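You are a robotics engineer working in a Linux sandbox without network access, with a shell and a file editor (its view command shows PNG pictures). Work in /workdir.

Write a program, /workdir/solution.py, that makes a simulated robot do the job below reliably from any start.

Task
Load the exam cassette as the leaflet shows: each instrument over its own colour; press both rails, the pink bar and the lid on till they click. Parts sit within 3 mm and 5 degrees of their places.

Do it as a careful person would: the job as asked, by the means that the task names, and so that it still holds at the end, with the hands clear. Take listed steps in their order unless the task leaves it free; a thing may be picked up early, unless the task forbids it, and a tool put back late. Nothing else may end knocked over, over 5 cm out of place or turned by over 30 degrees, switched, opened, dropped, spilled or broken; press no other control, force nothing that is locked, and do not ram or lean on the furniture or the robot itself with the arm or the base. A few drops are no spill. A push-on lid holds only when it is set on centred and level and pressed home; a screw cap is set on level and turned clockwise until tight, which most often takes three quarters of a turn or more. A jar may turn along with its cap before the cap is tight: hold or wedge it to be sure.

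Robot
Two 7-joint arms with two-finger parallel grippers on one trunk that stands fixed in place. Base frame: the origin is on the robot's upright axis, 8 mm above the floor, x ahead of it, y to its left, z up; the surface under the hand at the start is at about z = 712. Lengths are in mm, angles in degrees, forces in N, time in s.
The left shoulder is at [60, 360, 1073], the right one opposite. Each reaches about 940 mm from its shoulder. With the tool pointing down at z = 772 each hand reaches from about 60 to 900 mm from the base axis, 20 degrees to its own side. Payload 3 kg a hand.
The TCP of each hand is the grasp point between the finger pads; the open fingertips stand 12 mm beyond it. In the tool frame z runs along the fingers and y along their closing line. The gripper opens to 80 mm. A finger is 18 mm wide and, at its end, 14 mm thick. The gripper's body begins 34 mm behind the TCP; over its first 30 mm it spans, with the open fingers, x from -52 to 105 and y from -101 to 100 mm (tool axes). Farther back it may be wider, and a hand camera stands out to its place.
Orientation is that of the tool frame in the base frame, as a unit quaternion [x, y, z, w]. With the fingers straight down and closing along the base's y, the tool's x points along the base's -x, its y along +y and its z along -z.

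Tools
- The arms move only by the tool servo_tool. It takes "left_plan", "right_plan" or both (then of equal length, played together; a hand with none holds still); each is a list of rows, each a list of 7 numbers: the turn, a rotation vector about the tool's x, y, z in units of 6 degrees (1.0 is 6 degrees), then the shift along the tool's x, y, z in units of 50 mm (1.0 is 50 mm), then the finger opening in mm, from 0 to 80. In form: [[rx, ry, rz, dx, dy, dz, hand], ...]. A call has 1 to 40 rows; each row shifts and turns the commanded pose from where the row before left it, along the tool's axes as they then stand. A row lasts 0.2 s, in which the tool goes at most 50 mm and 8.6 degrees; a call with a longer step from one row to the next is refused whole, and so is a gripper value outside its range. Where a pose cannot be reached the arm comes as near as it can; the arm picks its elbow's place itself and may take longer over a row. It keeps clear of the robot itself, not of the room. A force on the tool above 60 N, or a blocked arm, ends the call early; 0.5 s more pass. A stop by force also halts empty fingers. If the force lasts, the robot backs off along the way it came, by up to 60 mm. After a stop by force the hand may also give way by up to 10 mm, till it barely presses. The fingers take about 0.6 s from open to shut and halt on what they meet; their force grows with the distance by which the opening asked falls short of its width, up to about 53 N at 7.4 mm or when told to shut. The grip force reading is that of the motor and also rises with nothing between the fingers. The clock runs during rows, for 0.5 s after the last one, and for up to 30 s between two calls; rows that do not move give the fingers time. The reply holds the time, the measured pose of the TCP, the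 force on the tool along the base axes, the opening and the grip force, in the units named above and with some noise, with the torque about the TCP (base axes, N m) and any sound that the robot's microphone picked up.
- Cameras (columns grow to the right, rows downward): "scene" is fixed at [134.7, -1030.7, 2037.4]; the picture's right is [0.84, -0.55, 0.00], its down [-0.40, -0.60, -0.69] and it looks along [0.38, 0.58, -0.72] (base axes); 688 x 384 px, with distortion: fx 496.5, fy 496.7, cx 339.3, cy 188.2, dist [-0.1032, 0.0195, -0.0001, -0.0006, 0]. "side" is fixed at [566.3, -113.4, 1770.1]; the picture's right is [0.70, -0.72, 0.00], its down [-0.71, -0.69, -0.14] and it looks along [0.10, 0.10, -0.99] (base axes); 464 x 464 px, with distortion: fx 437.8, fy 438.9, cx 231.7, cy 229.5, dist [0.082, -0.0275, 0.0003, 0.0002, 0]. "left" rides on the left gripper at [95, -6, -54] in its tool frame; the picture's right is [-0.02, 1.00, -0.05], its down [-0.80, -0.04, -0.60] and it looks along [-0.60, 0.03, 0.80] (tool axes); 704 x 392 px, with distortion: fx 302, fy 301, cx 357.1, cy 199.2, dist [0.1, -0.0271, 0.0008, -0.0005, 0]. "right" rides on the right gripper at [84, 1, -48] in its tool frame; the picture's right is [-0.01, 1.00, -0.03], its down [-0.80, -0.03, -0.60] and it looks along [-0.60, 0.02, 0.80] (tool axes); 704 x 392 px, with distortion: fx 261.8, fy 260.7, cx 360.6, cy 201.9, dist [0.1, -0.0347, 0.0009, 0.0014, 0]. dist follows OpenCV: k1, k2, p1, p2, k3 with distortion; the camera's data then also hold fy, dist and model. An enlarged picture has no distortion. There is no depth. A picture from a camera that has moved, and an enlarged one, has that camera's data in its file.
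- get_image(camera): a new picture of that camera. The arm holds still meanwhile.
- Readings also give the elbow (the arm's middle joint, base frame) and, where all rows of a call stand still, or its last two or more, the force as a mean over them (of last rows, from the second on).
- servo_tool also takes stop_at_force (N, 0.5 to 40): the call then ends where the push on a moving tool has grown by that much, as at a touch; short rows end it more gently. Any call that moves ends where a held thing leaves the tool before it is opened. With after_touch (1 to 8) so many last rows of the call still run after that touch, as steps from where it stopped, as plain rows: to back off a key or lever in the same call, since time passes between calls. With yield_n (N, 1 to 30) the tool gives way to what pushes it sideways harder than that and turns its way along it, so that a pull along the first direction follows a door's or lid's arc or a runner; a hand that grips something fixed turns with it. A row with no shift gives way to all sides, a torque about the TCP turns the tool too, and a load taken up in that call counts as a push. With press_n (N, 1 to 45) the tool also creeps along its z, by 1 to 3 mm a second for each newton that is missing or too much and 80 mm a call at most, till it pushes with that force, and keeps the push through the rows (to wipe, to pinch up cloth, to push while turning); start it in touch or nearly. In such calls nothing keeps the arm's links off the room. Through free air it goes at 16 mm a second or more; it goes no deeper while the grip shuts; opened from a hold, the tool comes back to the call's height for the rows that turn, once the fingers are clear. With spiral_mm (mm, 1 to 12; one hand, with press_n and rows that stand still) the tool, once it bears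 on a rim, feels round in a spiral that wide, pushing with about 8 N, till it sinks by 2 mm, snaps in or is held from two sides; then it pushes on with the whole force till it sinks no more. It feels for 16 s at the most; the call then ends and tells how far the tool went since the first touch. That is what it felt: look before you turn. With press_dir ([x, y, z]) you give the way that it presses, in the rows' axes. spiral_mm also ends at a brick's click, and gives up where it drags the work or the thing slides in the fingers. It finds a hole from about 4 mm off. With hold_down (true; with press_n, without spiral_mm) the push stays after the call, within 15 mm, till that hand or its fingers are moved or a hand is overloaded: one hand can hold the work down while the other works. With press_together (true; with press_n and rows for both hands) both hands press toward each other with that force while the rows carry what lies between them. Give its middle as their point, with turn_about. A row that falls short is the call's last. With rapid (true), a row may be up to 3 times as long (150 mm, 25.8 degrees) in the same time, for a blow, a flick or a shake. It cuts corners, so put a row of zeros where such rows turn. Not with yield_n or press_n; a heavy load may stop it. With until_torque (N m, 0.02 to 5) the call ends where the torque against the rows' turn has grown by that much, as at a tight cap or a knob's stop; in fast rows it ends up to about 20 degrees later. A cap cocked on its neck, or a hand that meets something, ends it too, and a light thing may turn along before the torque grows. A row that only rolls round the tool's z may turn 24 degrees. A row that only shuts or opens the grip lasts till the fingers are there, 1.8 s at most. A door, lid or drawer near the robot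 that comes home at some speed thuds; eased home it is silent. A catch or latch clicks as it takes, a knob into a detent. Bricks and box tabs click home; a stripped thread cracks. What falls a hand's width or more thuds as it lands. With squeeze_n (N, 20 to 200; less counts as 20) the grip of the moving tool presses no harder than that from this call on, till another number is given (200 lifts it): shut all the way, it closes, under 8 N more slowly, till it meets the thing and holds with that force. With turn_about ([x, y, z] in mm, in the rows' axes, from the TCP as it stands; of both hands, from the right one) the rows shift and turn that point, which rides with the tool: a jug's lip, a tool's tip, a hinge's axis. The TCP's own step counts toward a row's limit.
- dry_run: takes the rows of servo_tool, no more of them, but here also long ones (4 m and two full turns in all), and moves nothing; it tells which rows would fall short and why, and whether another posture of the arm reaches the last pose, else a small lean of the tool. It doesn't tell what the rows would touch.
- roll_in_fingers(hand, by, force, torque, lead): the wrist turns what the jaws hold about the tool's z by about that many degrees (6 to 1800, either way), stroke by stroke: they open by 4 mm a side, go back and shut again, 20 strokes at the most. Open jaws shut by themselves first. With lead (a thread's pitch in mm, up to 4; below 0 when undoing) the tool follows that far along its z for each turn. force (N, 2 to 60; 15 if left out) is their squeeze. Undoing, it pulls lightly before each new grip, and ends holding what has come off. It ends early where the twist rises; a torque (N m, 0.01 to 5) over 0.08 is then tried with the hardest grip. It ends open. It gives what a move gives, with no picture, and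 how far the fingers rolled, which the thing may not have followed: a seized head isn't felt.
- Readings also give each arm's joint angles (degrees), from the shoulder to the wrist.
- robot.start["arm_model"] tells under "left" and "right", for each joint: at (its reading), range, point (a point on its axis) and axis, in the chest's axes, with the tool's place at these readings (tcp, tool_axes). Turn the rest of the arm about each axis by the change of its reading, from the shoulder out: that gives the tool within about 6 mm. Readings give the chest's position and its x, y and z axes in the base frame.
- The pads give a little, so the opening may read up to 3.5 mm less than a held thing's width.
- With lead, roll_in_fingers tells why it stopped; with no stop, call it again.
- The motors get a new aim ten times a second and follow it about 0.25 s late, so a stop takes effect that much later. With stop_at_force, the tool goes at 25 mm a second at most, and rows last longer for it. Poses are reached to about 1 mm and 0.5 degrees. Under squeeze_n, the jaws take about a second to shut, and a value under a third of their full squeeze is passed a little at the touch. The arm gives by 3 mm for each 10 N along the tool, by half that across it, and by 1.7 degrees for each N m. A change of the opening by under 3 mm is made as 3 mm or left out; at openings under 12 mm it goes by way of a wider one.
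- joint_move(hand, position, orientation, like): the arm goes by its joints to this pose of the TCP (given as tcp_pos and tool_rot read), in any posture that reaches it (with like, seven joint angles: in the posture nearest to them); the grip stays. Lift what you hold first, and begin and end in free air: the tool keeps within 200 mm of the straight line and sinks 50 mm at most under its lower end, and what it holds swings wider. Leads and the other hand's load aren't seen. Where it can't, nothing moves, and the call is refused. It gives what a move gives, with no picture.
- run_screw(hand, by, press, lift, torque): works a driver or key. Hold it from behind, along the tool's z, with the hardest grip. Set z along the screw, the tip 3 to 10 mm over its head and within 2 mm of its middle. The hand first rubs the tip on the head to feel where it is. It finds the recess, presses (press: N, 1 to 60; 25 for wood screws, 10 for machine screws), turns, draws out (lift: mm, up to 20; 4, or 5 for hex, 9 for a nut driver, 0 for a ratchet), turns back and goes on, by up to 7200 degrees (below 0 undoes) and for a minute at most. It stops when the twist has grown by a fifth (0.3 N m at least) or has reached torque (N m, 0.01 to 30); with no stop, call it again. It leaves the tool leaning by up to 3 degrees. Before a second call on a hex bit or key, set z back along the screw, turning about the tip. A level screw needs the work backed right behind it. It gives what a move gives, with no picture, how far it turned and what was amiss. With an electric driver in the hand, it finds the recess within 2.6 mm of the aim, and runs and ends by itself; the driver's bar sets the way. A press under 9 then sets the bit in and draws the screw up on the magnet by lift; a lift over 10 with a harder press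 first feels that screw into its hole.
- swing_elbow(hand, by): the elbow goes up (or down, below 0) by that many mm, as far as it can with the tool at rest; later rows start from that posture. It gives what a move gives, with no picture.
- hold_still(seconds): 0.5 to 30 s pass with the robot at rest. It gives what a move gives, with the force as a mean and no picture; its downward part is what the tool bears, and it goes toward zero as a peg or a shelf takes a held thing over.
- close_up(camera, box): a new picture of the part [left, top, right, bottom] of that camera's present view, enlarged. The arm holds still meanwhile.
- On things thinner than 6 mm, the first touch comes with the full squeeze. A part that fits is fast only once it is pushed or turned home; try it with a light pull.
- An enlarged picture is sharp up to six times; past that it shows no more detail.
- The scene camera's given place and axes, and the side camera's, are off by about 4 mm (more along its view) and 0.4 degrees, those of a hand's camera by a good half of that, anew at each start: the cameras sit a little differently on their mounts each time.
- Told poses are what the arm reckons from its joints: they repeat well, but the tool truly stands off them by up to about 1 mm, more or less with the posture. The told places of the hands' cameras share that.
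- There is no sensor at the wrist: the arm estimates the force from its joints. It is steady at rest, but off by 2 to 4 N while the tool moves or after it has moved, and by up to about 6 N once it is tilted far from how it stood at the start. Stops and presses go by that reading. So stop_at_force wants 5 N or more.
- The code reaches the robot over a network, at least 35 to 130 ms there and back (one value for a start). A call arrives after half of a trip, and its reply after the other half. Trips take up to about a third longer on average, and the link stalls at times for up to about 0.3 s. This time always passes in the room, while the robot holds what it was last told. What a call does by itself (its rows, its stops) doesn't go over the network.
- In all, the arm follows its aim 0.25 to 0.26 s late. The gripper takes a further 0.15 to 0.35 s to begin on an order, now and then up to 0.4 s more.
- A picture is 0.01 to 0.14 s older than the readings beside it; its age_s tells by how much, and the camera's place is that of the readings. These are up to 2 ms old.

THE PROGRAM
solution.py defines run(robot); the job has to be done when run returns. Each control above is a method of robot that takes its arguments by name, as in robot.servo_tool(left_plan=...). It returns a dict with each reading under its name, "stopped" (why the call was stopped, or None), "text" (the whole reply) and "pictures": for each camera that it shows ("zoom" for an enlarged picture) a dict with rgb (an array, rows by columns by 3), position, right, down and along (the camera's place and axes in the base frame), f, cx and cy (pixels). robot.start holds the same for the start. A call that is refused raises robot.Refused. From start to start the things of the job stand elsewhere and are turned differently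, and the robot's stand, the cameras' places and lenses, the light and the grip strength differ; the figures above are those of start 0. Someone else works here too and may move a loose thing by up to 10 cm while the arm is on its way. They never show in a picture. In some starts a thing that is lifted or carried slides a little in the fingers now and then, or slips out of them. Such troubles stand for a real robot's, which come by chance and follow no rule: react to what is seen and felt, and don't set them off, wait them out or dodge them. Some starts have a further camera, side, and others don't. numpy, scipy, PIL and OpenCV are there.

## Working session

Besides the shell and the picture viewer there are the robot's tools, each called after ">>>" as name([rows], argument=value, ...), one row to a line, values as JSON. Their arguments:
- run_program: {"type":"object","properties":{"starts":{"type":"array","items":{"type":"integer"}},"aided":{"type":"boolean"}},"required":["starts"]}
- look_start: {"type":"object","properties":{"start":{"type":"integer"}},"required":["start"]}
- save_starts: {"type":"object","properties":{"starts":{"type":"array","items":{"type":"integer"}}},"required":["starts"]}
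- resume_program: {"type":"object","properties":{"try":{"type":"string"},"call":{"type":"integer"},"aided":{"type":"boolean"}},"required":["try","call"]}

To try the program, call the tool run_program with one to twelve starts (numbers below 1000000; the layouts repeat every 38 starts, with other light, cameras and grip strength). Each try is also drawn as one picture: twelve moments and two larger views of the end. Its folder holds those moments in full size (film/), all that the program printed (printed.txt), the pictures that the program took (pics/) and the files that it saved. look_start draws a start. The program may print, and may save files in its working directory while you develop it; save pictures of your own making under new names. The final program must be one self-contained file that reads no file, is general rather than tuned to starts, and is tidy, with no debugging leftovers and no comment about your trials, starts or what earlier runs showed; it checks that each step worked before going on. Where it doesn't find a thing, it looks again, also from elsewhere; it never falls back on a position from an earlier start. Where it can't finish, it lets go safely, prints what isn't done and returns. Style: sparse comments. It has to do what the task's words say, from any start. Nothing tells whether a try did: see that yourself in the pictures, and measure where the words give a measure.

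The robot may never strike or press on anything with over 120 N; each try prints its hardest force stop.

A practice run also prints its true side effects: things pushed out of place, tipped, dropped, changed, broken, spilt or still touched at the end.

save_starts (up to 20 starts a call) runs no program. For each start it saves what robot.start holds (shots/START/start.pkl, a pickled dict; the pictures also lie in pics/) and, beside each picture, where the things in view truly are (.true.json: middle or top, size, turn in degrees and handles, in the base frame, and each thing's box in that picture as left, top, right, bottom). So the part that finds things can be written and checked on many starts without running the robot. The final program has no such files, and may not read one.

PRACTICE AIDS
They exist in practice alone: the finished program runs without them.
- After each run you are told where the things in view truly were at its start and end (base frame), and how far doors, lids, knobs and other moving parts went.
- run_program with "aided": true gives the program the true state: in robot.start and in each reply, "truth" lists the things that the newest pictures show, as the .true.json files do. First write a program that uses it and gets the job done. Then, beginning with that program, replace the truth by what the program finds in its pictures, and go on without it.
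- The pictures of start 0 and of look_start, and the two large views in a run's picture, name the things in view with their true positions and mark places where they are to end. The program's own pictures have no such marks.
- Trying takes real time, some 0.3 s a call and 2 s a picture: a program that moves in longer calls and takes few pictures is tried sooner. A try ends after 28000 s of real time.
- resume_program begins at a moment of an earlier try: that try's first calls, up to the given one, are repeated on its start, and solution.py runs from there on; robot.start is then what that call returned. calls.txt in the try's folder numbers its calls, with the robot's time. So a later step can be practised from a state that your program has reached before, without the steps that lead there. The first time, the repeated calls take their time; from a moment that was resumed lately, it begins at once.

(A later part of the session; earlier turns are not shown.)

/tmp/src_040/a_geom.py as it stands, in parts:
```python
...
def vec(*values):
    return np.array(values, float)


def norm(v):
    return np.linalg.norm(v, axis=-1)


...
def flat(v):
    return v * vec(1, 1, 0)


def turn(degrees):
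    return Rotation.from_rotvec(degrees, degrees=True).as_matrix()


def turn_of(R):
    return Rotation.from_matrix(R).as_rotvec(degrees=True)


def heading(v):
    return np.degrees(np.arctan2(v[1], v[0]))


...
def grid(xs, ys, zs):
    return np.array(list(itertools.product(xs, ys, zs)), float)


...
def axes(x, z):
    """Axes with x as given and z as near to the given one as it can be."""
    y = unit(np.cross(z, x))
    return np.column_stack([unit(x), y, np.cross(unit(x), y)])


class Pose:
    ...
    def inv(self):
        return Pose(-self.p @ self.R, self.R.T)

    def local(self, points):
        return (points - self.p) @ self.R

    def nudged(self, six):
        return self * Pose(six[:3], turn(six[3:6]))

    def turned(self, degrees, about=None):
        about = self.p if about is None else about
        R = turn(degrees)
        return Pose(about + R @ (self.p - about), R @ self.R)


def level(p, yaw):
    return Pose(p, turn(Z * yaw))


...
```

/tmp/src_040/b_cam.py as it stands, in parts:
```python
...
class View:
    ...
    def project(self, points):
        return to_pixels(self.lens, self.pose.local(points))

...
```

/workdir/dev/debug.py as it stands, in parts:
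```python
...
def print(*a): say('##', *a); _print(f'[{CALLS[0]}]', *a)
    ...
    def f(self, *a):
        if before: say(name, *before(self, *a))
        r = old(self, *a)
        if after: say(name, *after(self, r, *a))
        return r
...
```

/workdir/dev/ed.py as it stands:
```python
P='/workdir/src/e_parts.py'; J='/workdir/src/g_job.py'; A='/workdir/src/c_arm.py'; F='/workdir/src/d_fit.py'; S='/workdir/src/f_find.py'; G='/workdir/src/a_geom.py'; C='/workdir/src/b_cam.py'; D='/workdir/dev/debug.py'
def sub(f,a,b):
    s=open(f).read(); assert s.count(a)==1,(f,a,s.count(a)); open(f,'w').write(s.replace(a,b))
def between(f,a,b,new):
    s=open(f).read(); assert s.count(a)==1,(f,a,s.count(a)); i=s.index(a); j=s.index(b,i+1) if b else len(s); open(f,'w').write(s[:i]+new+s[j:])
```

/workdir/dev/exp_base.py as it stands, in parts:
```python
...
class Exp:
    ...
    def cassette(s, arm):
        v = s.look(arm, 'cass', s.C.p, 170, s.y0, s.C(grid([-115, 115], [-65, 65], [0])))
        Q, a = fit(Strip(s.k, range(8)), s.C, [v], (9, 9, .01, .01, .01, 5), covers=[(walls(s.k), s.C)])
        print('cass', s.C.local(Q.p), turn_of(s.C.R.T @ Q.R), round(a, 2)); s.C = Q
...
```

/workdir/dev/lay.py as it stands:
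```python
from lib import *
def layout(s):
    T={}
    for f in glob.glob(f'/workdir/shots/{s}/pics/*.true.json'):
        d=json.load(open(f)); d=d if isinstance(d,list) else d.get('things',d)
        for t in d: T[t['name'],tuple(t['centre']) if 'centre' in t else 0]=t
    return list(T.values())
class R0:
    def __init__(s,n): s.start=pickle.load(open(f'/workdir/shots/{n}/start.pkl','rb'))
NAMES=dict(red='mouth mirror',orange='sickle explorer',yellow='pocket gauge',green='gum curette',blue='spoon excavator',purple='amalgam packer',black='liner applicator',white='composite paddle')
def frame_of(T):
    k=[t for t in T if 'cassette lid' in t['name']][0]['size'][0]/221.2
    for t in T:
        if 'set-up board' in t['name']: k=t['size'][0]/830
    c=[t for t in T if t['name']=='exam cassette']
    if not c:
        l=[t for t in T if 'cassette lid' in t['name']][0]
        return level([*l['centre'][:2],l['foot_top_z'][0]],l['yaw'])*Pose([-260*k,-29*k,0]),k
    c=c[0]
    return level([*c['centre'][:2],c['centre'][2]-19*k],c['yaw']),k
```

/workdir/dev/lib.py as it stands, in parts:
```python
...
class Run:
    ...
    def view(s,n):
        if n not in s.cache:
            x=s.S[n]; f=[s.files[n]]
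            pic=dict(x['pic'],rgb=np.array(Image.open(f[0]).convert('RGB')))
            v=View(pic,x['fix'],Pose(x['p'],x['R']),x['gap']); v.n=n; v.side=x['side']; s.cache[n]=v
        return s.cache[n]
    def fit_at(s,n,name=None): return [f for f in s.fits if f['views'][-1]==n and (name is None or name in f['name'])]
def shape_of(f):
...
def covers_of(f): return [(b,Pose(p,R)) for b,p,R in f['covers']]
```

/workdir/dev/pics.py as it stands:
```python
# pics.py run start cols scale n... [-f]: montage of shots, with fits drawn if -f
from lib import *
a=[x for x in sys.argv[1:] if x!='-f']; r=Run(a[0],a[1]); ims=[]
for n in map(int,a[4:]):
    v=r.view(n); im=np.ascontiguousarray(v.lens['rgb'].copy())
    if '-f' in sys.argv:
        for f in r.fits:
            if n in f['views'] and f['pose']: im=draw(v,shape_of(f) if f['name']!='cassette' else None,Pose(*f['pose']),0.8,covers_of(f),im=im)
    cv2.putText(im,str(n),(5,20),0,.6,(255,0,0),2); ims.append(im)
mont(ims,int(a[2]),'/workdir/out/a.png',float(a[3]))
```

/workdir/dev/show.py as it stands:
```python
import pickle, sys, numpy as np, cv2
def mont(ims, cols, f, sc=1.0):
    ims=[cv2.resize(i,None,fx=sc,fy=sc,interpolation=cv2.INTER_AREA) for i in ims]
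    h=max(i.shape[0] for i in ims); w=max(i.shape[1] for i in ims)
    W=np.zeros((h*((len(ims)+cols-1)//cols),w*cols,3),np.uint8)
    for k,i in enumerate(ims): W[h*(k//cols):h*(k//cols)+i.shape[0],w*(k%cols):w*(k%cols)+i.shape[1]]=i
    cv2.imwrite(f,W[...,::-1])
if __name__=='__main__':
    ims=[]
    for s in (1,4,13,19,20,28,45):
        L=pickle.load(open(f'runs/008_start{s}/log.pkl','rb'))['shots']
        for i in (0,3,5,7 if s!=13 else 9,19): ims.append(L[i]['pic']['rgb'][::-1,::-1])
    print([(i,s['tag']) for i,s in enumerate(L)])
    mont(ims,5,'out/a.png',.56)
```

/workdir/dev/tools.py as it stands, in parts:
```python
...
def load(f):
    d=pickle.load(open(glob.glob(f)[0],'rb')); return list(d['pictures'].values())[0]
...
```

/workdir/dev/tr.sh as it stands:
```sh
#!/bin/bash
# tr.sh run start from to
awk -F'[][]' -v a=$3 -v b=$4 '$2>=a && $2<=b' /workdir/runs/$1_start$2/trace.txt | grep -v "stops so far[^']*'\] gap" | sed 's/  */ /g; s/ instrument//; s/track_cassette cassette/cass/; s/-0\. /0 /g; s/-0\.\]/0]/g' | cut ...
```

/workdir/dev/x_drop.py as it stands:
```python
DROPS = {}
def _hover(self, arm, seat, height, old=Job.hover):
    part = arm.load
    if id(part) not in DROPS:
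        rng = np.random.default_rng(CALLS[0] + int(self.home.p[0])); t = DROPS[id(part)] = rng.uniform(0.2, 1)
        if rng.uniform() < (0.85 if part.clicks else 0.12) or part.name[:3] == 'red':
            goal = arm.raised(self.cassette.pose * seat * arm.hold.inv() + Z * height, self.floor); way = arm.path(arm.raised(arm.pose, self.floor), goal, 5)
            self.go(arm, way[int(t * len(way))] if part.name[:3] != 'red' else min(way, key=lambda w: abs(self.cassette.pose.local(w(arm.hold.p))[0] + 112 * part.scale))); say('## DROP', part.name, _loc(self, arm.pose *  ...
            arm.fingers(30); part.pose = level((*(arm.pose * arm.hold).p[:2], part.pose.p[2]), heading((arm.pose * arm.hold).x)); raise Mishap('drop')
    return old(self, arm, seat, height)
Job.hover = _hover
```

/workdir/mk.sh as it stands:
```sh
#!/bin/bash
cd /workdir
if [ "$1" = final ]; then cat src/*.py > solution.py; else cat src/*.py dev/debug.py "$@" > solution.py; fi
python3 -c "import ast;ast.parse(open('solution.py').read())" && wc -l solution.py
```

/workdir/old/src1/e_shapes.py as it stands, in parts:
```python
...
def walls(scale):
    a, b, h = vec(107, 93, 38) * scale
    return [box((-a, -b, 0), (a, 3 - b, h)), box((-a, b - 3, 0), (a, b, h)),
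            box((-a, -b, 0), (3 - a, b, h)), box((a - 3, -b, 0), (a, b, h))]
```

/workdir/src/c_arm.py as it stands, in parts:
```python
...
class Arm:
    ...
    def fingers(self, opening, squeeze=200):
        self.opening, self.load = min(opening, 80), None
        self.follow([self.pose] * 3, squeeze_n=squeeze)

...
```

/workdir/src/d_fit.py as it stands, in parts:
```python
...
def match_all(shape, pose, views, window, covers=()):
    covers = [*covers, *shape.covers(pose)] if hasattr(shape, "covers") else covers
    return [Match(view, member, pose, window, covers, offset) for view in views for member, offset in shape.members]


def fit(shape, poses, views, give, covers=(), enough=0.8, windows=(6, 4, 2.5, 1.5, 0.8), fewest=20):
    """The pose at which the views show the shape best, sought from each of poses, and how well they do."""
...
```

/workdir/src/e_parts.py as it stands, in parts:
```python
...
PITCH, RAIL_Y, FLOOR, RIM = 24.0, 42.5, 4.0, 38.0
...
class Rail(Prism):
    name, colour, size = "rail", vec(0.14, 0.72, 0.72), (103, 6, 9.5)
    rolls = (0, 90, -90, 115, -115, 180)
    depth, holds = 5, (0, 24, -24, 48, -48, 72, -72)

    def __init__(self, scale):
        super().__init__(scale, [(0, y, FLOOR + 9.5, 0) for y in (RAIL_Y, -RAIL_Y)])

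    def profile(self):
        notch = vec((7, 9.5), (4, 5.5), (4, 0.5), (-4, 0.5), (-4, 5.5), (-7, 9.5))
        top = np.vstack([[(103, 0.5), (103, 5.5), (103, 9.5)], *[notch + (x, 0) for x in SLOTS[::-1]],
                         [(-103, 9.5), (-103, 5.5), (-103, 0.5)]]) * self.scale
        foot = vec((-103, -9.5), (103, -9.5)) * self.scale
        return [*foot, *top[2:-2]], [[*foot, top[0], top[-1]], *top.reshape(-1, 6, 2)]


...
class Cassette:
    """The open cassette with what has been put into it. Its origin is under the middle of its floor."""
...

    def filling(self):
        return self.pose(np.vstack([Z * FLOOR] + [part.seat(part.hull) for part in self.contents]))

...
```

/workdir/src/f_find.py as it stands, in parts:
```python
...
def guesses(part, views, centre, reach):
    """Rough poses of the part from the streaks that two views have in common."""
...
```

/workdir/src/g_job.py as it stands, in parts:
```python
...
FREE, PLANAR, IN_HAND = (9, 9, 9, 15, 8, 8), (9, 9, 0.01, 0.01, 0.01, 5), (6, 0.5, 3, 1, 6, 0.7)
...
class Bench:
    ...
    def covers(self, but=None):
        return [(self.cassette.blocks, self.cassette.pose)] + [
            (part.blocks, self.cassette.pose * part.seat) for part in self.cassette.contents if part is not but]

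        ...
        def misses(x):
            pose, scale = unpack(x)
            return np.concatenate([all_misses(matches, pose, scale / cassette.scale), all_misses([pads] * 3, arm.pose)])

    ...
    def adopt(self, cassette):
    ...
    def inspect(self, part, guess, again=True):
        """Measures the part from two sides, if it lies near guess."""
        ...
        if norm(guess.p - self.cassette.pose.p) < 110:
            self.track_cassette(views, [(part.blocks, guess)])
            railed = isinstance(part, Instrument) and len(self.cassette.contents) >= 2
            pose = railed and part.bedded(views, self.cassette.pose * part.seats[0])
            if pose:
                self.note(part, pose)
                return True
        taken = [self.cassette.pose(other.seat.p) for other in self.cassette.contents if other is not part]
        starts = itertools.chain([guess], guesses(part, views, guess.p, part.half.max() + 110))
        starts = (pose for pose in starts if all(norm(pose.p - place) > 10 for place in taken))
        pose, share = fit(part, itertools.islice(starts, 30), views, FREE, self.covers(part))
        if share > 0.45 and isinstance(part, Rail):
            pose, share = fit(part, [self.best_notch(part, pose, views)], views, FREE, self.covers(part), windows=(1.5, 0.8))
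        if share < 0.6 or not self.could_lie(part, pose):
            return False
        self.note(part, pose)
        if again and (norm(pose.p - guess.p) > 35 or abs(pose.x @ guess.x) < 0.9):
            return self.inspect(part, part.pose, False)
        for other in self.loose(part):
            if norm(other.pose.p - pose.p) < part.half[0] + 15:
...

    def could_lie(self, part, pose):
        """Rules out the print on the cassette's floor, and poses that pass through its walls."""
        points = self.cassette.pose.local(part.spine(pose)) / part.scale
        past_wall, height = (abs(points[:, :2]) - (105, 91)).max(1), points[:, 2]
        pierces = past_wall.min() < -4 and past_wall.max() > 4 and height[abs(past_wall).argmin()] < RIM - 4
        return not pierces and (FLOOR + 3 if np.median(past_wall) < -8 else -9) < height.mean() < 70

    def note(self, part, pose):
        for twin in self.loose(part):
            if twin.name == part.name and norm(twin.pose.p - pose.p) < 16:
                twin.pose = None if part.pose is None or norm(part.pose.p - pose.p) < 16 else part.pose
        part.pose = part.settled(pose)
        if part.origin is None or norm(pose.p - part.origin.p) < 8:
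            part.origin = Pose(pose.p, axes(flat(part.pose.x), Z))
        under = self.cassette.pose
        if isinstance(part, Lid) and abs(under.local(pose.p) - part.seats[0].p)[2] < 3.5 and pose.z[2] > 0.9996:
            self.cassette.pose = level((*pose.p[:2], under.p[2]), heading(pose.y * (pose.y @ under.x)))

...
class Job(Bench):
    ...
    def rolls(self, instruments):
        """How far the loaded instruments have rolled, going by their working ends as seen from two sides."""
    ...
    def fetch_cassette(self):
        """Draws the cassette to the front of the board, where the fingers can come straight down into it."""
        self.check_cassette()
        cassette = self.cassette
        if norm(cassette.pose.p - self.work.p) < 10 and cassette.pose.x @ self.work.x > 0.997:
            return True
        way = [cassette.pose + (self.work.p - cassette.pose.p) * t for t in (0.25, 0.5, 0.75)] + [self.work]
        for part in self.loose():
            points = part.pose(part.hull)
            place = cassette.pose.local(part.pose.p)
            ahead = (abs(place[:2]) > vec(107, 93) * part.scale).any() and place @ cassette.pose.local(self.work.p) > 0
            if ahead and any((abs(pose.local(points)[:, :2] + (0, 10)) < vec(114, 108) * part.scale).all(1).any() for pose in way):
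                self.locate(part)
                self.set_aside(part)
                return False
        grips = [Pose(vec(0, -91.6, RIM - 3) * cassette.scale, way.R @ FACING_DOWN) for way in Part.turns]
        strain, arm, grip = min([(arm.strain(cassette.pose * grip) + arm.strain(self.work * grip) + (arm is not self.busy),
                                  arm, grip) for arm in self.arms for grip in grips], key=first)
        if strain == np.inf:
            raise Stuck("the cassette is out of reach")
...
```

```bash
cd /workdir/dev; export OMP_NUM_THREADS=1; cat > t8.py <<'E'
from lib import *
import time
for st,n in ((204,97),(189,93),(202,98)):
    r=Run('043',st); f=[f for f in r.fit_at(n) if f['name']=='rail'][0]; c=r.fit_at(n,'cassette')[0]
    C=Pose(*c['pose']); part=Rail(f['k']); V=[r.view(i) for i in f['views']]; cov=covers_of(f)
    print(st,'cass',c['share'],len(f['starts']))
    for s in f['starts'][1::12]+f['starts'][2::12]:
        P=C.inv()*Pose(*s); print('   start',P.p.round(),P.x.round(2))
    rng=np.random.default_rng(0); res=[]; t=time.time()
    base=[Pose(*s) for s in f['starts']]
    for i in range(500):
        b=base[rng.integers(len(base))]; b=Pose(b.p,axes(flat(b.x),Z))
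        s=b.nudged([rng.uniform(-15,15),rng.uniform(-4,4),rng.uniform(-10,20),0,rng.uniform(-25,25),rng.uniform(-4,4)])*Pose(R=turn(X*rng.uniform(-180,180)))
        p,sh=fit(part,[s],V,FREE,cov)
        if p: res.append((sh,p))
    res.sort(key=lambda a:-a[0]); print(time.time()-t)
    for sh,p in res[:6]:
        P=C.inv()*p; print('  ',round(sh,2),P.p.round(1),P.x.round(2),turn_of(axes(P.x,Z).T@P.R).round())
    pickle.dump((res[0][1].p,res[0][1].R),open(f'/tmp/best{st}.pkl','wb'))
E
python3 t8.py; python3 pics.py 043 204 2 1 95 97; cp ../out/a.png ../out/b.png;  python3 - <<'E'
from lib import *
ims=[]
for st,n in ((204,97),(189,93),(202,98)):
    r=Run('043',st); f=[f for f in r.fit_at(n) if f['name']=='rail'][0]; P=Pose(*pickle.load(open(f'/tmp/best{st}.pkl','rb'))); c=shape_of(f)
    for n in f['views']:
        v=r.view(n); im=cv2.resize(v.lens['rgb'],None,fx=2,fy=2)
        for m in match_all(c,P,[v],.8,covers_of(f)):
            h=np.zeros(len(m.found),bool); h[m.found]=abs(m.misses(P))<np.maximum(.5,m.pixel[m.found])
            for a,ok,fo in zip(v.project(P(m.points)),h,m.found): cv2.circle(im,tuple(((a+.5)*2).astype(int)),1,(255,255,0) if ok else (255,0,255) if fo else (255,0,0),-1)
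        u=int(np.clip(v.project(P.p)[0]*2,140,1260)); ims.append(im[:700,u-140:u+140])
mont(ims,6,'/workdir/out/a.png',1)
E
```

```text
204 cass 0.8661971830985915 25
   start [-3. 39. 15.] [-1.   -0.01  0.  ]
   start [-107.   54.   15.] [-0.97  0.24  0.  ]
   start [-3. 39. 15.] [-1.   -0.01 -0.  ]
   start [-107.   54.   15.] [-0.97  0.24  0.  ]
23.408019542694092
   0.88 [ 0.1 43.  12.9] [-1.  0. -0.] [48. -0. -0.]
   0.88 [ 0.2 43.  13. ] [-1.  0. -0.] [48. -0. -0.]
   0.87 [ 0.2 43.  13. ] [-1.  0. -0.] [47. -0. -0.]
   0.87 [ 0.2 43.  13.1] [-1.    0.   -0.01] [47. -0. -0.]
   0.87 [ 0.2 43.  13.1] [-1.  0. -0.] [47. -0. -0.]
   0.87 [ 0.2 43.  13. ] [-1.  0. -0.] [46.  0. -0.]Traceback (most recent call last):
  File "/workdir/dev/t8.py", line 4, in <module>
    r=Run('043',st); f=[f for f in r.fit_at(n) if f['name']=='rail'][0]; c=r.fit_at(n,'cassette')[0]
                                                                           ~~~~~~~~~~~~~~~~~~~~~~^^^
IndexError: list index out of range
Traceback (most recent call last):
  File "<stdin>", line 4, in <module>
FileNotFoundError: [Errno 2] No such file or directory: '/tmp/best189.pkl'
```

View /workdir/out/a.png

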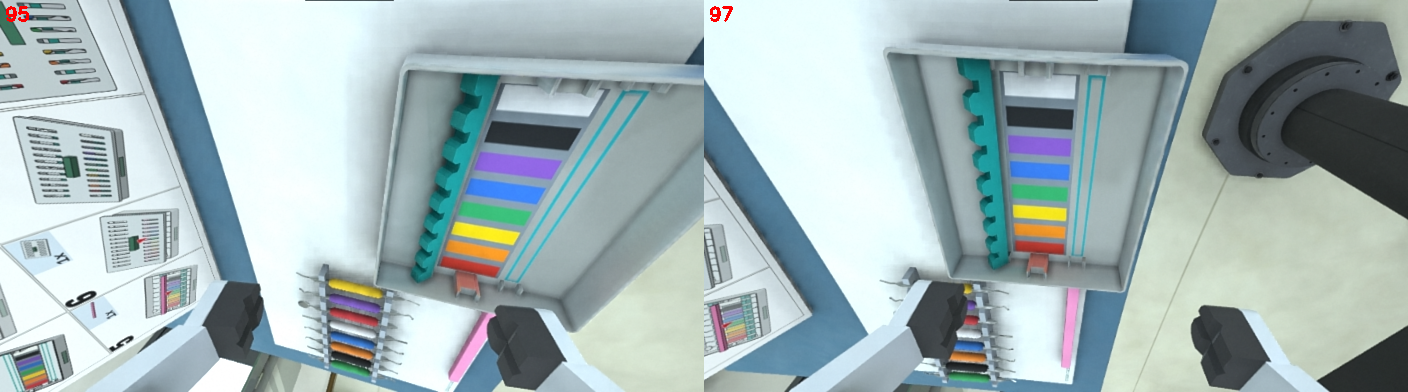

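```bash
cd /workdir/dev; export OMP_NUM_THREADS=1; sed -i "s/c=r.fit_at(n,'cassette')\[0\]/c=[g for g in r.fits if g['name']=='cassette' and g['views'][-1]<=n and g['share']>.48][-1]/; s/((204,97),/(/" t8.py; python3 t8.py; cat > t9.py <<'E'
from lib import *
ims=[]
for st,n in ((204,97),(189,93),(202,98)):
    r=Run('043',st); f=[f for f in r.fit_at(n) if f['name']=='rail'][0]; P=Pose(*pickle.load(open(f'/tmp/best{st}.pkl','rb'))); c=shape_of(f)
    for n in f['views']:
        v=r.view(n); im=cv2.resize(v.lens['rgb'],None,fx=2,fy=2)
        for m in match_all(c,P,[v],.8,covers_of(f)):
            h=np.zeros(len(m.found),bool); h[m.found]=abs(m.misses(P))<np.maximum(.5,m.pixel[m.found])
            for a,ok,fo in zip(v.project(P(m.points)),h,m.found): cv2.circle(im,tuple(((a+.5)*2).astype(int)),1,(255,255,0) if ok else (255,0,255) if fo else (255,0,0),-1)
        u=int(np.clip(v.project(P.p)[0]*2,140,1260)); ims.append(im[:700,u-140:u+140])
mont(ims,6,'/workdir/out/a.png',1)
E
python3 t9.py; ./tr.sh 043 189 82 135 | grep -v settle | head -50
```

```text
189 cass 0.9924242424242424 1
23.33026385307312
   0.88 [117.3  33.   38.8] [-0.95 -0.01  0.32] [-0.  0.  0.]
   0.87 [117.2  33.   38.8] [-0.95 -0.01  0.32] [-0.  0.  0.]
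   0.87 [117.3  33.   38.8] [-0.95 -0.01  0.32] [-0.  0. -0.]
   0.72 [138.7  33.2  31.6] [-0.95 -0.01  0.32] [-0.  0. -0.]
   0.66 [138.4  33.1  31.2] [-0.95 -0.01  0.3 ] [0. 0. 0.]
   0.58 [116.8  32.5  37.3] [-0.96 -0.02  0.29] [ 0. -0.  0.]
202 cass 0.7904328018223234 25
   start [85. 36. 44.] [-1.    0.01 -0.  ]
   start [176.  37.  40.] [-1.    0.01 -0.  ]
   start [85. 36. 44.] [-0.97  0.01 -0.24]
   start [176.  37.  40.] [-0.91  0.03  0.41]
23.699056386947632
   0.79 [72.8 36.9 39.6] [-0.97  0.   -0.26] [-1.  0. -0.]
   0.77 [72.6 37.3 38.9] [-0.97  0.   -0.25] [-2.  0.  0.]
   0.7 [73.3 37.2 40. ] [-0.97  0.   -0.26] [2. 0. 0.]
   0.66 [164.3  36.8  63.3] [-0.97  0.   -0.26] [-1. -0.  0.]
   0.65 [164.3  36.9  63.2] [-0.97  0.   -0.26] [-1. -0. -0.]
   0.64 [95.4 36.7 44.9] [-0.97  0.   -0.25] [ 2.  0. -0.]
[82] feel right pick 0.1 [0.9 0.1 0.1]
[83] fingers right 0 10.6 [-0.1 0. -0.1] [0. 0. 0.]
[84] ## DROP rail [114. -92.7 58.6] yaw 180 tilt 0
[85] fingers right 30 30.4 [ 0.1 0 -0.1] [0. 0. 0.]
[85] ## Trying again: drop.
[89] fit cass [89] 0.99 x1 [-0.1 0.1 0. ] [0. 0. 0.]
[89] fetch_cassette True [ -0.2 -121.5 0. ] yaw 0 tilt 0
[93] fit inspect rail [91, 93] 0.25 x1 [-0.3 -5.5 11.2] [-4.4 -4.2 -0.4]
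[113] fit inspect rail [111, 113] 0.87 x1 [ 1.2 -4.4 -0.6] [-0.3 0.1 -0.4]
[113] fit inspect rail [111, 113] 0.87 x1 [ 0. 0 0] [0 0. 0]
[113] seat_under rail False [266.1 4.2 -4.3] [-0.3 0.1 -3.4]
[113] pick rail [ 266. -156.6 8.4] yaw 177 tilt 0 strain 0.0 right lean 0 yaw 83 at [ 0. 0 7.2]
[115] fit pick rail [115] 0.92 x1 [0.3 0.5 0. ] [ 0. 0 0]
[116] feel right pick 0.5 [-0.1 0.6 0.5]
[117] feel right pick 0.2 [ 0.7 -0.5 0.3]
[118] fingers right 0 10.2 [-0.2 0. -0.1] [0. 0. 0.]
[120] fit check_hold rail [120] 0.88 x1 [ 0.3 -0.1 0.9] [ 0.1 -0.1 0.3]
[120] fit cass [120] 0.99 x1 [-0.5 -0.4 0. ] [ 0. 0. -0.1]
[122] feel right set_on 6.2 STOP [-0.1 1.4 6.2]
[124] fit check_hold rail [124] 0.88 x1 [-0.3 0. -0.2] [0 -0.1 0. ]
[124] fit cass [124] 0.99 x1 [ 0.1 -0.1 0 ] [ 0. 0 0]
[127] feel right set_on 6.0 STOP [0.3 0.8 6. ]
[129] fit check_hold rail [129] 0.89 x1 [ 0. 0 -0.1] [0 0.1 0.1]
[129] fit cass [129] 0.99 x1 [-0.1 0.1 0 ] [ 0. 0 0]
[132] feel right set_on 5.6 STOP [-0.5 0. 5.6]
[134] fit check_hold rail [134] 0.88 x1 [-0.1 0.1 -0.2] [0 0. -0.2]
[134] fit cass [134] 0.99 x1 [ 0.4 0.1 0 ] [ 0. 0 -0.1]
```

View /workdir/out/a.png

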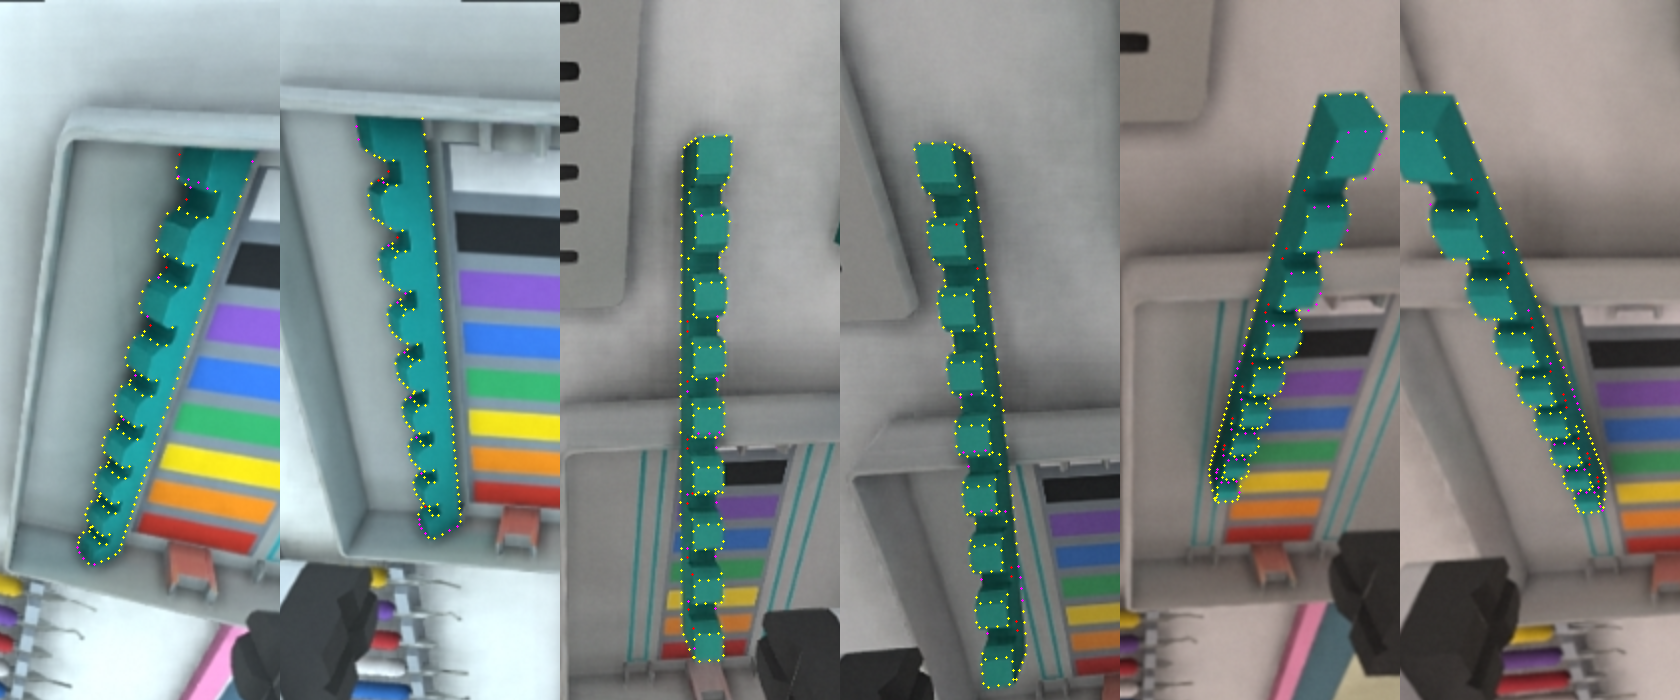

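```bash
cd /workdir/dev; export OMP_NUM_THREADS=1; cp -r ../src /tmp/src_043; python3 - <<'E'
from ed import *
sub(P,"rolls = (0, 90, -90, 115, -115, 180)","rolls = (0, 90, -90, 115, -115, 45, -45, 180)")
sub(P,'''    def filling(self):''','''    def past_wall(self, points):
        return (abs(self.pose.local(points)[..., :2]) - vec(105, 91) * self.scale).max(-1)

    def filling(self):''')
sub(J,'''        starts = itertools.chain([guess], guesses(part, views, guess.p, part.half.max() + 110))
        starts = (pose for pose in starts if all(norm(pose.p - place) > 10 for place in taken))
        pose, share = fit(part, itertools.islice(starts, 30), views, FREE, self.covers(part))
''','''        streaks = itertools.islice(guesses(part, views, guess.p, part.half.max() + 110), 32)
        starts = itertools.chain([guess], streaks, self.propped(part, guess))
        starts = (pose for pose in starts if all(norm(pose.p - place) > 10 for place in taken))
        pose, share = fit(part, starts, views, FREE, self.covers(part))
''')
between(J,'''    def could_lie(self''','''    def note(''','''    def propped(self, part, pose):
        """Poses in which the part, if it came down at pose, could lean on a wall of the cassette."""
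        spine = part.spine(pose)
        gaps = abs(self.cassette.past_wall(spine))
        if gaps.min() < 4:
            pivot = flat(spine[gaps.argmin()]) + Z * (self.cassette.pose.p[2] + RIM * part.scale + part.half[2])
            for roll, shift, pitch in grid(part.rolls[:3], (0, 8, -8), (12, -12, 17, -17, 22, -22)):
                over = level((*pose(X * shift)[:2], pivot[2]), heading(pose.x))
                yield over.turned(over.x * roll).turned(over.y * pitch, pivot)

    def could_lie(self, part, pose):
        """Rules out the print on the cassette's floor, and poses that pass through its walls."""
        spine = part.spine(pose)
        past_wall, height = self.cassette.past_wall(spine), self.cassette.pose.local(spine)[:, 2] / part.scale
        pierces = past_wall.min() < -4 and past_wall.max() > 4 and height[abs(past_wall).argmin()] < RIM - 4
        return not pierces and (FLOOR + 3 if np.median(past_wall) < -8 else -9) < height.mean() < 70

''')
sub(J,'''            place = cassette.pose.local(part.pose.p)
            ahead = (abs(place[:2]) > vec(107, 93) * part.scale).any() and place @ cassette.pose.local(self.work.p) > 0
''','''            ahead = cassette.past_wall(part.pose.p) > 2 and (part.pose.p - cassette.pose.p) @ (self.work.p - cassette.pose.p) > 0
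''')
sub('x_drop.py','arm.fingers(30)','arm.fingers(arm.gap + 20)')
E
cat > t3b.py <<'E'
from lay import *
for st,ns in ((204,(95,97)),(189,(91,93)),(202,(96,98))):
    r=Run('043',st); n=ns[1]; f=[g for g in r.fits if g['name']=='cassette' and g['views'][-1]<=n and g['share']>.48][-1]
    j=Job(R0(st%38)); j.adopt(Cassette(Pose(*f['pose']),f['k'],np.arange(8))); part=Rail(f['k']); j.parts=[part]
    j.look=lambda *a:[r.view(n) for n in ns]
    print(j.inspect(part,Pose(*r.fit_at(n,'rail')[0]['starts'][0]),False),part.pose and (j.cassette.pose.local(part.pose.p),part.pose.z))
E
python3 t3b.py; cd ..; ./mk.sh dev/x_drop.py
```

```text
True (array([ 0.23923078, 42.98388634, 13.06358812]), array([0.7123476 , 0.11598104, 0.69217721]))
True (array([117.26561372,  33.03939286,  38.81750916]), array([-0.02049927, -0.31687863,  0.94824454]))
True (array([72.58494355, 36.72621047, 38.97325999]), array([0.02812812, 0.25352096, 0.96692085]))
1739 solution.py
```

>>> run_program(starts=[204,189,202,159], aided=true)

```text
start 204: the program ran to its end; ended at 1241 s after 734 calls; force stops 0; side effects: none; picture: runs/044_start204/film.png
truly, at the start (base frame, mm): mouth mirror middle [789.0, 225.0, 749.0], turned -81.0 degrees; sickle explorer middle [764.0, 317.0, 749.0], turned -81.0 degrees; pocket gauge middle [788.0, 161.0, 749.0], turned -81.0 degrees; gum curette middle [755.0, 379.0, 749.0], turned 99.0 degrees; spoon excavator middle [769.0, 286.0, 749.0], turned -81.0 degrees; amalgam packer middle [784.0, 192.0, 749.0], turned -81.0 degrees; liner applicator middle [760.0, 348.0, 749.0], turned 99.0 degrees; composite paddle middle [774.0, 254.0, 749.0], turned -81.0 degrees; notched rail middle [706.0, -259.0, 746.0], turned -79.0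 degrees; notched rail middle [759.0, -255.0, 746.0], turned -81.0 degrees; hold-down bar middle [640.0, 54.0, 742.0], turned 88.0 degrees; slotted cassette lid middle [893.0, -234.0, 750.0], turned -81.0 degrees; cassette set-up board middle [802.0, 12.0, 742.0], turned -81.0 degrees; exam cassette middle [825.0, 16.0, 755.0], turned -81.0 degrees
truly, at the end (base frame, mm): sickle explorer middle [819.0, 67.0, 753.0], turned -81.0 degrees; pocket gauge middle [822.0, 44.0, 753.0], turned -81.0 degrees; gum curette middle [826.0, 21.0, 753.0], turned 99.0 degrees; spoon excavator middle [828.0, -2.0, 753.0], turned -81.0 degrees; amalgam packer middle [833.0, -25.0, 753.0], turned -81.0 degrees; liner applicator middle [835.0, -47.0, 753.0], turned 99.0 degrees; composite paddle middle [837.0, -70.0, 753.0], turned -81.0 degrees; notched rail middle [867.0, 16.0, 750.0], turned -81.0 degrees; notched rail middle [787.0, 3.0, 750.0], turned -81.0 degrees; slotted cassette lid middle [827.0, 10.0, 780.0], turned -81.0 degrees
[90] Trying again: drop.
[143] Trying again: drop.
[290] Trying again: drop.
[374] Trying again: drop.
[415] Trying again: drop.
[455] Trying again: drop.
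[619] Trying again: drop.
[661] Trying again: drop.
[728] The cassette is loaded and closed.

start 189: the program ran to its end; ended at 1159 s after 698 calls; force stops 0; side effects: none; picture: runs/044_start189/film.png
truly, at the start (base frame, mm): mouth mirror middle [794.0, 24.0, 741.0], turned -93.0 degrees; sickle explorer middle [789.0, 117.0, 741.0], turned -93.0 degrees; pocket gauge middle [780.0, -37.0, 741.0], turned -93.0 degrees; gum curette middle [791.0, 148.0, 741.0], turned 87.0 degrees; spoon excavator middle [787.0, 86.0, 741.0], turned -93.0 degrees; amalgam packer middle [782.0, -6.0, 741.0], turned -93.0 degrees; liner applicator middle [793.0, 179.0, 741.0], turned 87.0 degrees; composite paddle middle [785.0, 55.0, 741.0], turned -93.0 degrees; notched rail middle [613.0, -442.0, 738.0], turned 83.0 degrees; notched rail middle [665.0, -432.0, 738.0], turned -93.0 degrees; hold-down bar middle [568.0, -138.0, 726.0], turned 86.0 degrees; slotted cassette lid middle [798.0, -440.0, 742.0], turned -93.0 degrees; exam cassette middle [785.0, -185.0, 746.0], turned -93.0 degrees; cassette set-up board middle [762.0, -184.0, 734.0], turned -93.0 degrees
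truly, at the end (base frame, mm): sickle explorer middle [787.0, -128.0, 745.0], turned -93.0 degrees; pocket gauge middle [785.0, -150.0, 745.0], turned -93.0 degrees; gum curette middle [784.0, -173.0, 745.0], turned 87.0 degrees; spoon excavator middle [782.0, -195.0, 745.0], turned -93.0 degrees; amalgam packer middle [782.0, -217.0, 745.0], turned -93.0 degrees; liner applicator middle [780.0, -240.0, 745.0], turned 87.0 degrees; notched rail middle [823.0, -186.0, 741.0], turned 87.0 degrees; notched rail middle [744.0, -182.0, 741.0], turned -93.0 degrees; slotted cassette lid middle [783.0, -184.0, 771.0], turned -93.0 degrees
[85] Trying again: drop.
[143] Trying again: drop.
[224] Trying again: drop.
[548] Trying again: drop.
[614] Trying again: drop.
[640] Trying again: the lid is no longer where it was.
[692] The cassette is loaded and closed.

start 202: the program ran to its end; ended at 1050 s after 640 calls; force stops 0; side effects: none; picture: runs/044_start202/film.png
truly, at the start (base frame, mm): mouth mirror middle [792.0, 94.0, 747.0], turned -90.0 degrees; sickle explorer middle [782.0, 224.0, 747.0], turned -90.0 degrees; pocket gauge middle [781.0, 29.0, 747.0], turned -90.0 degrees; gum curette middle [782.0, 257.0, 747.0], turned 90.0 degrees; spoon excavator middle [782.0, 159.0, 747.0], turned -90.0 degrees; amalgam packer middle [781.0, 62.0, 747.0], turned -90.0 degrees; liner applicator middle [782.0, 192.0, 747.0], turned -90.0 degrees; composite paddle middle [782.0, 127.0, 747.0], turned -90.0 degrees; notched rail middle [631.0, -396.0, 743.0], turned 89.0 degrees; notched rail middle [683.0, -391.0, 743.0], turned -90.0 degrees; hold-down bar middle [626.0, 13.0, 739.0], turned -104.0 degrees; slotted cassette lid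 middle [823.0, -391.0, 748.0], turned -90.0 degrees; exam cassette middle [795.0, -125.0, 753.0], turned -90.0 degrees; cassette set-up board middle [770.0, -125.0, 739.0], turned -90.0 degrees
truly, at the end (base frame, mm): mouth mirror middle [676.0, -41.0, 751.0], turned -90.0 degrees; sickle explorer middle [667.0, -65.0, 751.0], turned -90.0 degrees; pocket gauge middle [666.0, -89.0, 751.0], turned -90.0 degrees; gum curette middle [666.0, -112.0, 751.0], turned 90.0 degrees; spoon excavator middle [665.0, -136.0, 751.0], turned -90.0 degrees; amalgam packer middle [666.0, -160.0, 751.0], turned -90.0 degrees; liner applicator middle [665.0, -183.0, 751.0], turned -91.0 degrees; composite paddle middle [665.0, -207.0, 751.0], turned -90.0 degrees; notched rail middle [708.0, -124.0, 747.0], turned 90.0 degrees; notched rail middle [624.0, -124.0, 747.0], turned -90.0 degrees; hold-down bar middle [666.0, -124.0, 763.0], turned -90.0 degrees; slotted cassette lid middle [754.0, -282.0, 771.0], turned -88.0 degrees; exam cassette middle [666.0, -124.0, 753.0], turned -90.0 degrees
[81] Trying again: the rail is no longer where it was.
[96] Trying again: drop.
[150] Trying again: drop.
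[201] Trying again: drop.
[476] Trying again: drop.
[528] Trying again: drop.
[632] Stopped: the lid is not to be seen. Not done: lid.

start 159: the program ran to its end; ended at 1002 s after 609 calls; force stops 0; side effects: none; picture: runs/044_start159/film.png
truly, at the start (base frame, mm): mouth mirror middle [791.0, 315.0, 732.0], turned -88.0 degrees; sickle explorer middle [776.0, 444.0, 732.0], turned 92.0 degrees; pocket gauge middle [782.0, 250.0, 732.0], turned -88.0 degrees; gum curette middle [777.0, 412.0, 732.0], turned -88.0 degrees; spoon excavator middle [778.0, 379.0, 732.0], turned -88.0 degrees; amalgam packer middle [781.0, 282.0, 732.0], turned -88.0 degrees; liner applicator middle [775.0, 476.0, 732.0], turned -88.0 degrees; composite paddle middle [779.0, 347.0, 732.0], turned -88.0 degrees; notched rail middle [653.0, -174.0, 728.0], turned 92.0 degrees; notched rail middle [700.0, -172.0, 728.0], turned -88.0 degrees; hold-down bar middle [658.0, 80.0, 724.0], turned 86.0 degrees; slotted cassette lid middle [840.0, -168.0, 733.0], turned -88.0 degrees; exam cassette middle [802.0, 96.0, 738.0], turned -88.0 degrees; cassette set-up board middle [777.0, 96.0, 724.0], turned -88.0 degrees
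truly, at the end (base frame, mm): mouth mirror middle [678.0, 178.0, 736.0], turned -89.0 degrees; sickle explorer middle [668.0, 153.0, 736.0], turned 91.0 degrees; pocket gauge middle [669.0, 130.0, 736.0], turned -89.0 degrees; gum curette middle [670.0, 106.0, 736.0], turned -89.0 degrees; spoon excavator middle [670.0, 83.0, 736.0], turned -89.0 degrees; amalgam packer middle [670.0, 59.0, 736.0], turned -89.0 degrees; liner applicator middle [672.0, 36.0, 736.0], turned -89.0 degrees; composite paddle middle [672.0, 12.0, 736.0], turned -88.0 degrees; notched rail middle [627.0, 93.0, 732.0], turned 91.0 degrees; notched rail middle [711.0, 95.0, 732.0], turned -89.0 degrees; hold-down bar middle [669.0, 94.0, 748.0], turned 91.0 degrees; slotted cassette lid middle [708.0, 36.0, 768.0], turned -89.0 degrees
[89] Trying again: drop.
[133] Trying again: drop.
[175] Trying again: drop.
[439] Trying again: drop.
[493] Trying again: drop.
[601] Stopped: the lid is not to be seen. Not done: lid.
```

```bash
cd /workdir/dev; export OMP_NUM_THREADS=1; ./tr.sh 044 202 526 560 | head -14; ./tr.sh 044 159 490 530 | head -12;  ./tr.sh 044 189 612 660 | grep -v feel| head -24; python3 - <<'E'
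from lib import *
ims=[]
for st in (202,159):
    r=Run('044',st); f=[f for f in r.fits if f['name']=='lid' and f['share']<.6][0]; print(f['views'])
    ims+=[r.view(n).lens['rgb'] for n in f['views']]
mont(ims,2,'/workdir/out/a.png',1)
E
```

```text
[526] fingers right 0 55.0 [0 0.1 -0.2] [0. 0. 0.]
[527] ## DROP lid [154.5 -36.4 93.9] yaw 270 tilt 0
[528] fingers right 75.0 74.9 [0. 0. 0.] [-0.5 0. 0 ]
[528] ## Trying again: drop.
[534] fit inspect lid [532, 534] 0.25 x3 [-3.7 -2.1 0.5] [2.4 2.9 0.1]
[554] fit inspect lid [552, 554] 0.28 x3 [-4.7 0.7 -0.3] [-3. 2.5 -1.6]
[558] fit inspect lid [556, 558] 0.28 x3 [-3.3 -1.3 -3.8] [ 2.6 -1.7 2.5]
[491] fingers right 0 54.7 [-0.1 0.4 0.2] [-0.1 0 0 ]
[492] ## DROP lid [ 53.3 -99.7 94. ] yaw -90 tilt 0
[493] fingers right 74.7 74.9 [0 0. 0.1] [-0.1 0.1 -0.5]
[493] ## Trying again: drop.
[501] fit cass [499, 501] 0.19 x1 [ 1.4 0 0. ] [0 0 0.2]
[501] fit inspect lid [499, 501] 0.19 x3 [-17.7 -2.1 17.7] [-1. 4. 14.]
[521] fit cass [519, 521] 0.14 x1 [ 0.7 -0.4 0 ] [0 0. 0]
[521] fit inspect lid [519, 521] 0.39 x23 [18.1 39.4 29.3] [ 3.1 -10.9 40.1]
[525] fit cass [523, 525] 0.20 x1 [ 0.9 -0.5 0. ] [ 0. 0 -0.2]
[525] fit inspect lid [523, 525] 0.40 x23 [-13. 70.7 30.5] [ 0.1 -1.7 32.2]
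[529] fit cass [527, 529] 0.21 x1 [ 0.8 -0.7 0 ] [0 0. 0.]
[529] fit inspect lid [527, 529] 0.20 x5 [ 10.6 -19.2 22.7] [ 0.1 0.8 -5.6]
[612] fingers right 0 52.2 [0.3 0.5 0. ] [-0.4 -0.2 0 ]
[613] ## DROP lid [ 81.9 -75.1 93.9] yaw 270 tilt 0
[614] fingers right 72.2 72.3 [-0.1 -0.2 0. ] [0. 0. 0.]
[614] ## Trying again: drop.
[620] fit cass [618, 620] 0.47 x1 [ 0.5 -0.6 0. ] [0 0 -0.1]
[620] fit inspect lid [618, 620] 0.79 x21 [-3.7 9.8 31.8] [-3.3 -2.8 1.8]
[620] seat_under lid False [90.6 52. 2.6] [-3.3 -2.9 1.9]
[620] set_aside lid
[620] pick lid [ 91.9 -71.3 49.8] yaw 272 tilt 4 strain 0.0 right lean 3 yaw -2 at [ 0. 0 5.7]
[622] fit pick lid [622] 0.81 x1 [-0.2 -0.6 0 ] [0 0. 0]
[626] fingers right 0 52.5 [ 0.3 0.2 -0.4] [ 0.3 -0.2 -0.4]
[628] fit check_hold lid [628] 0.72 x30 [-0.1 -0.3 0.1] [ 0.4 0.2 -0.1]
[630] let_go lid [253.6 28.4 18.4] yaw 270 tilt 0
[631] fingers right 72.5 72.3 [ 0.8 -0.6 -0.2] [-0.5 0.1 0 ]
[636] fit inspect lid [634, 636] 0.91 x1 [-0.3 0.5 -0.7] [0.5 0.1 0.2]
[636] seat_under lid False [252.3 152.8 -29.5] [0.1 0.1 0.4]
[638] fit cass [638] 0.78 x1 [ 0.2 -0.1 0. ] [0 0 0.]
[638] fetch_cassette True [ 1.2 -123. 0. ] yaw -0 tilt 0
[638] pick lid [254. 28.6 17.7] yaw 270 tilt 0 strain 0.0 right lean 0 yaw -3 at [ 0. 0 5.7]
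[640] fit pick lid [640] 0.18 x1 [ 0.8 0.5 0 ] [0 0 -0.5]
[640] ## Trying again: the lid is no longer where it was.
[644] fit cass [644] 0.73 x1 [ 0.1 -0.1 0 ] [0 0 0]
[644] fetch_cassette True [ 1.4 -123.2 0. ] yaw -0 tilt 0
[648] fit inspect lid [646, 648] 0.86 x2 [ 69.8 -30.1 0.3] [ 0.1 0 -0.9]
[532, 534]
[499, 501]
```

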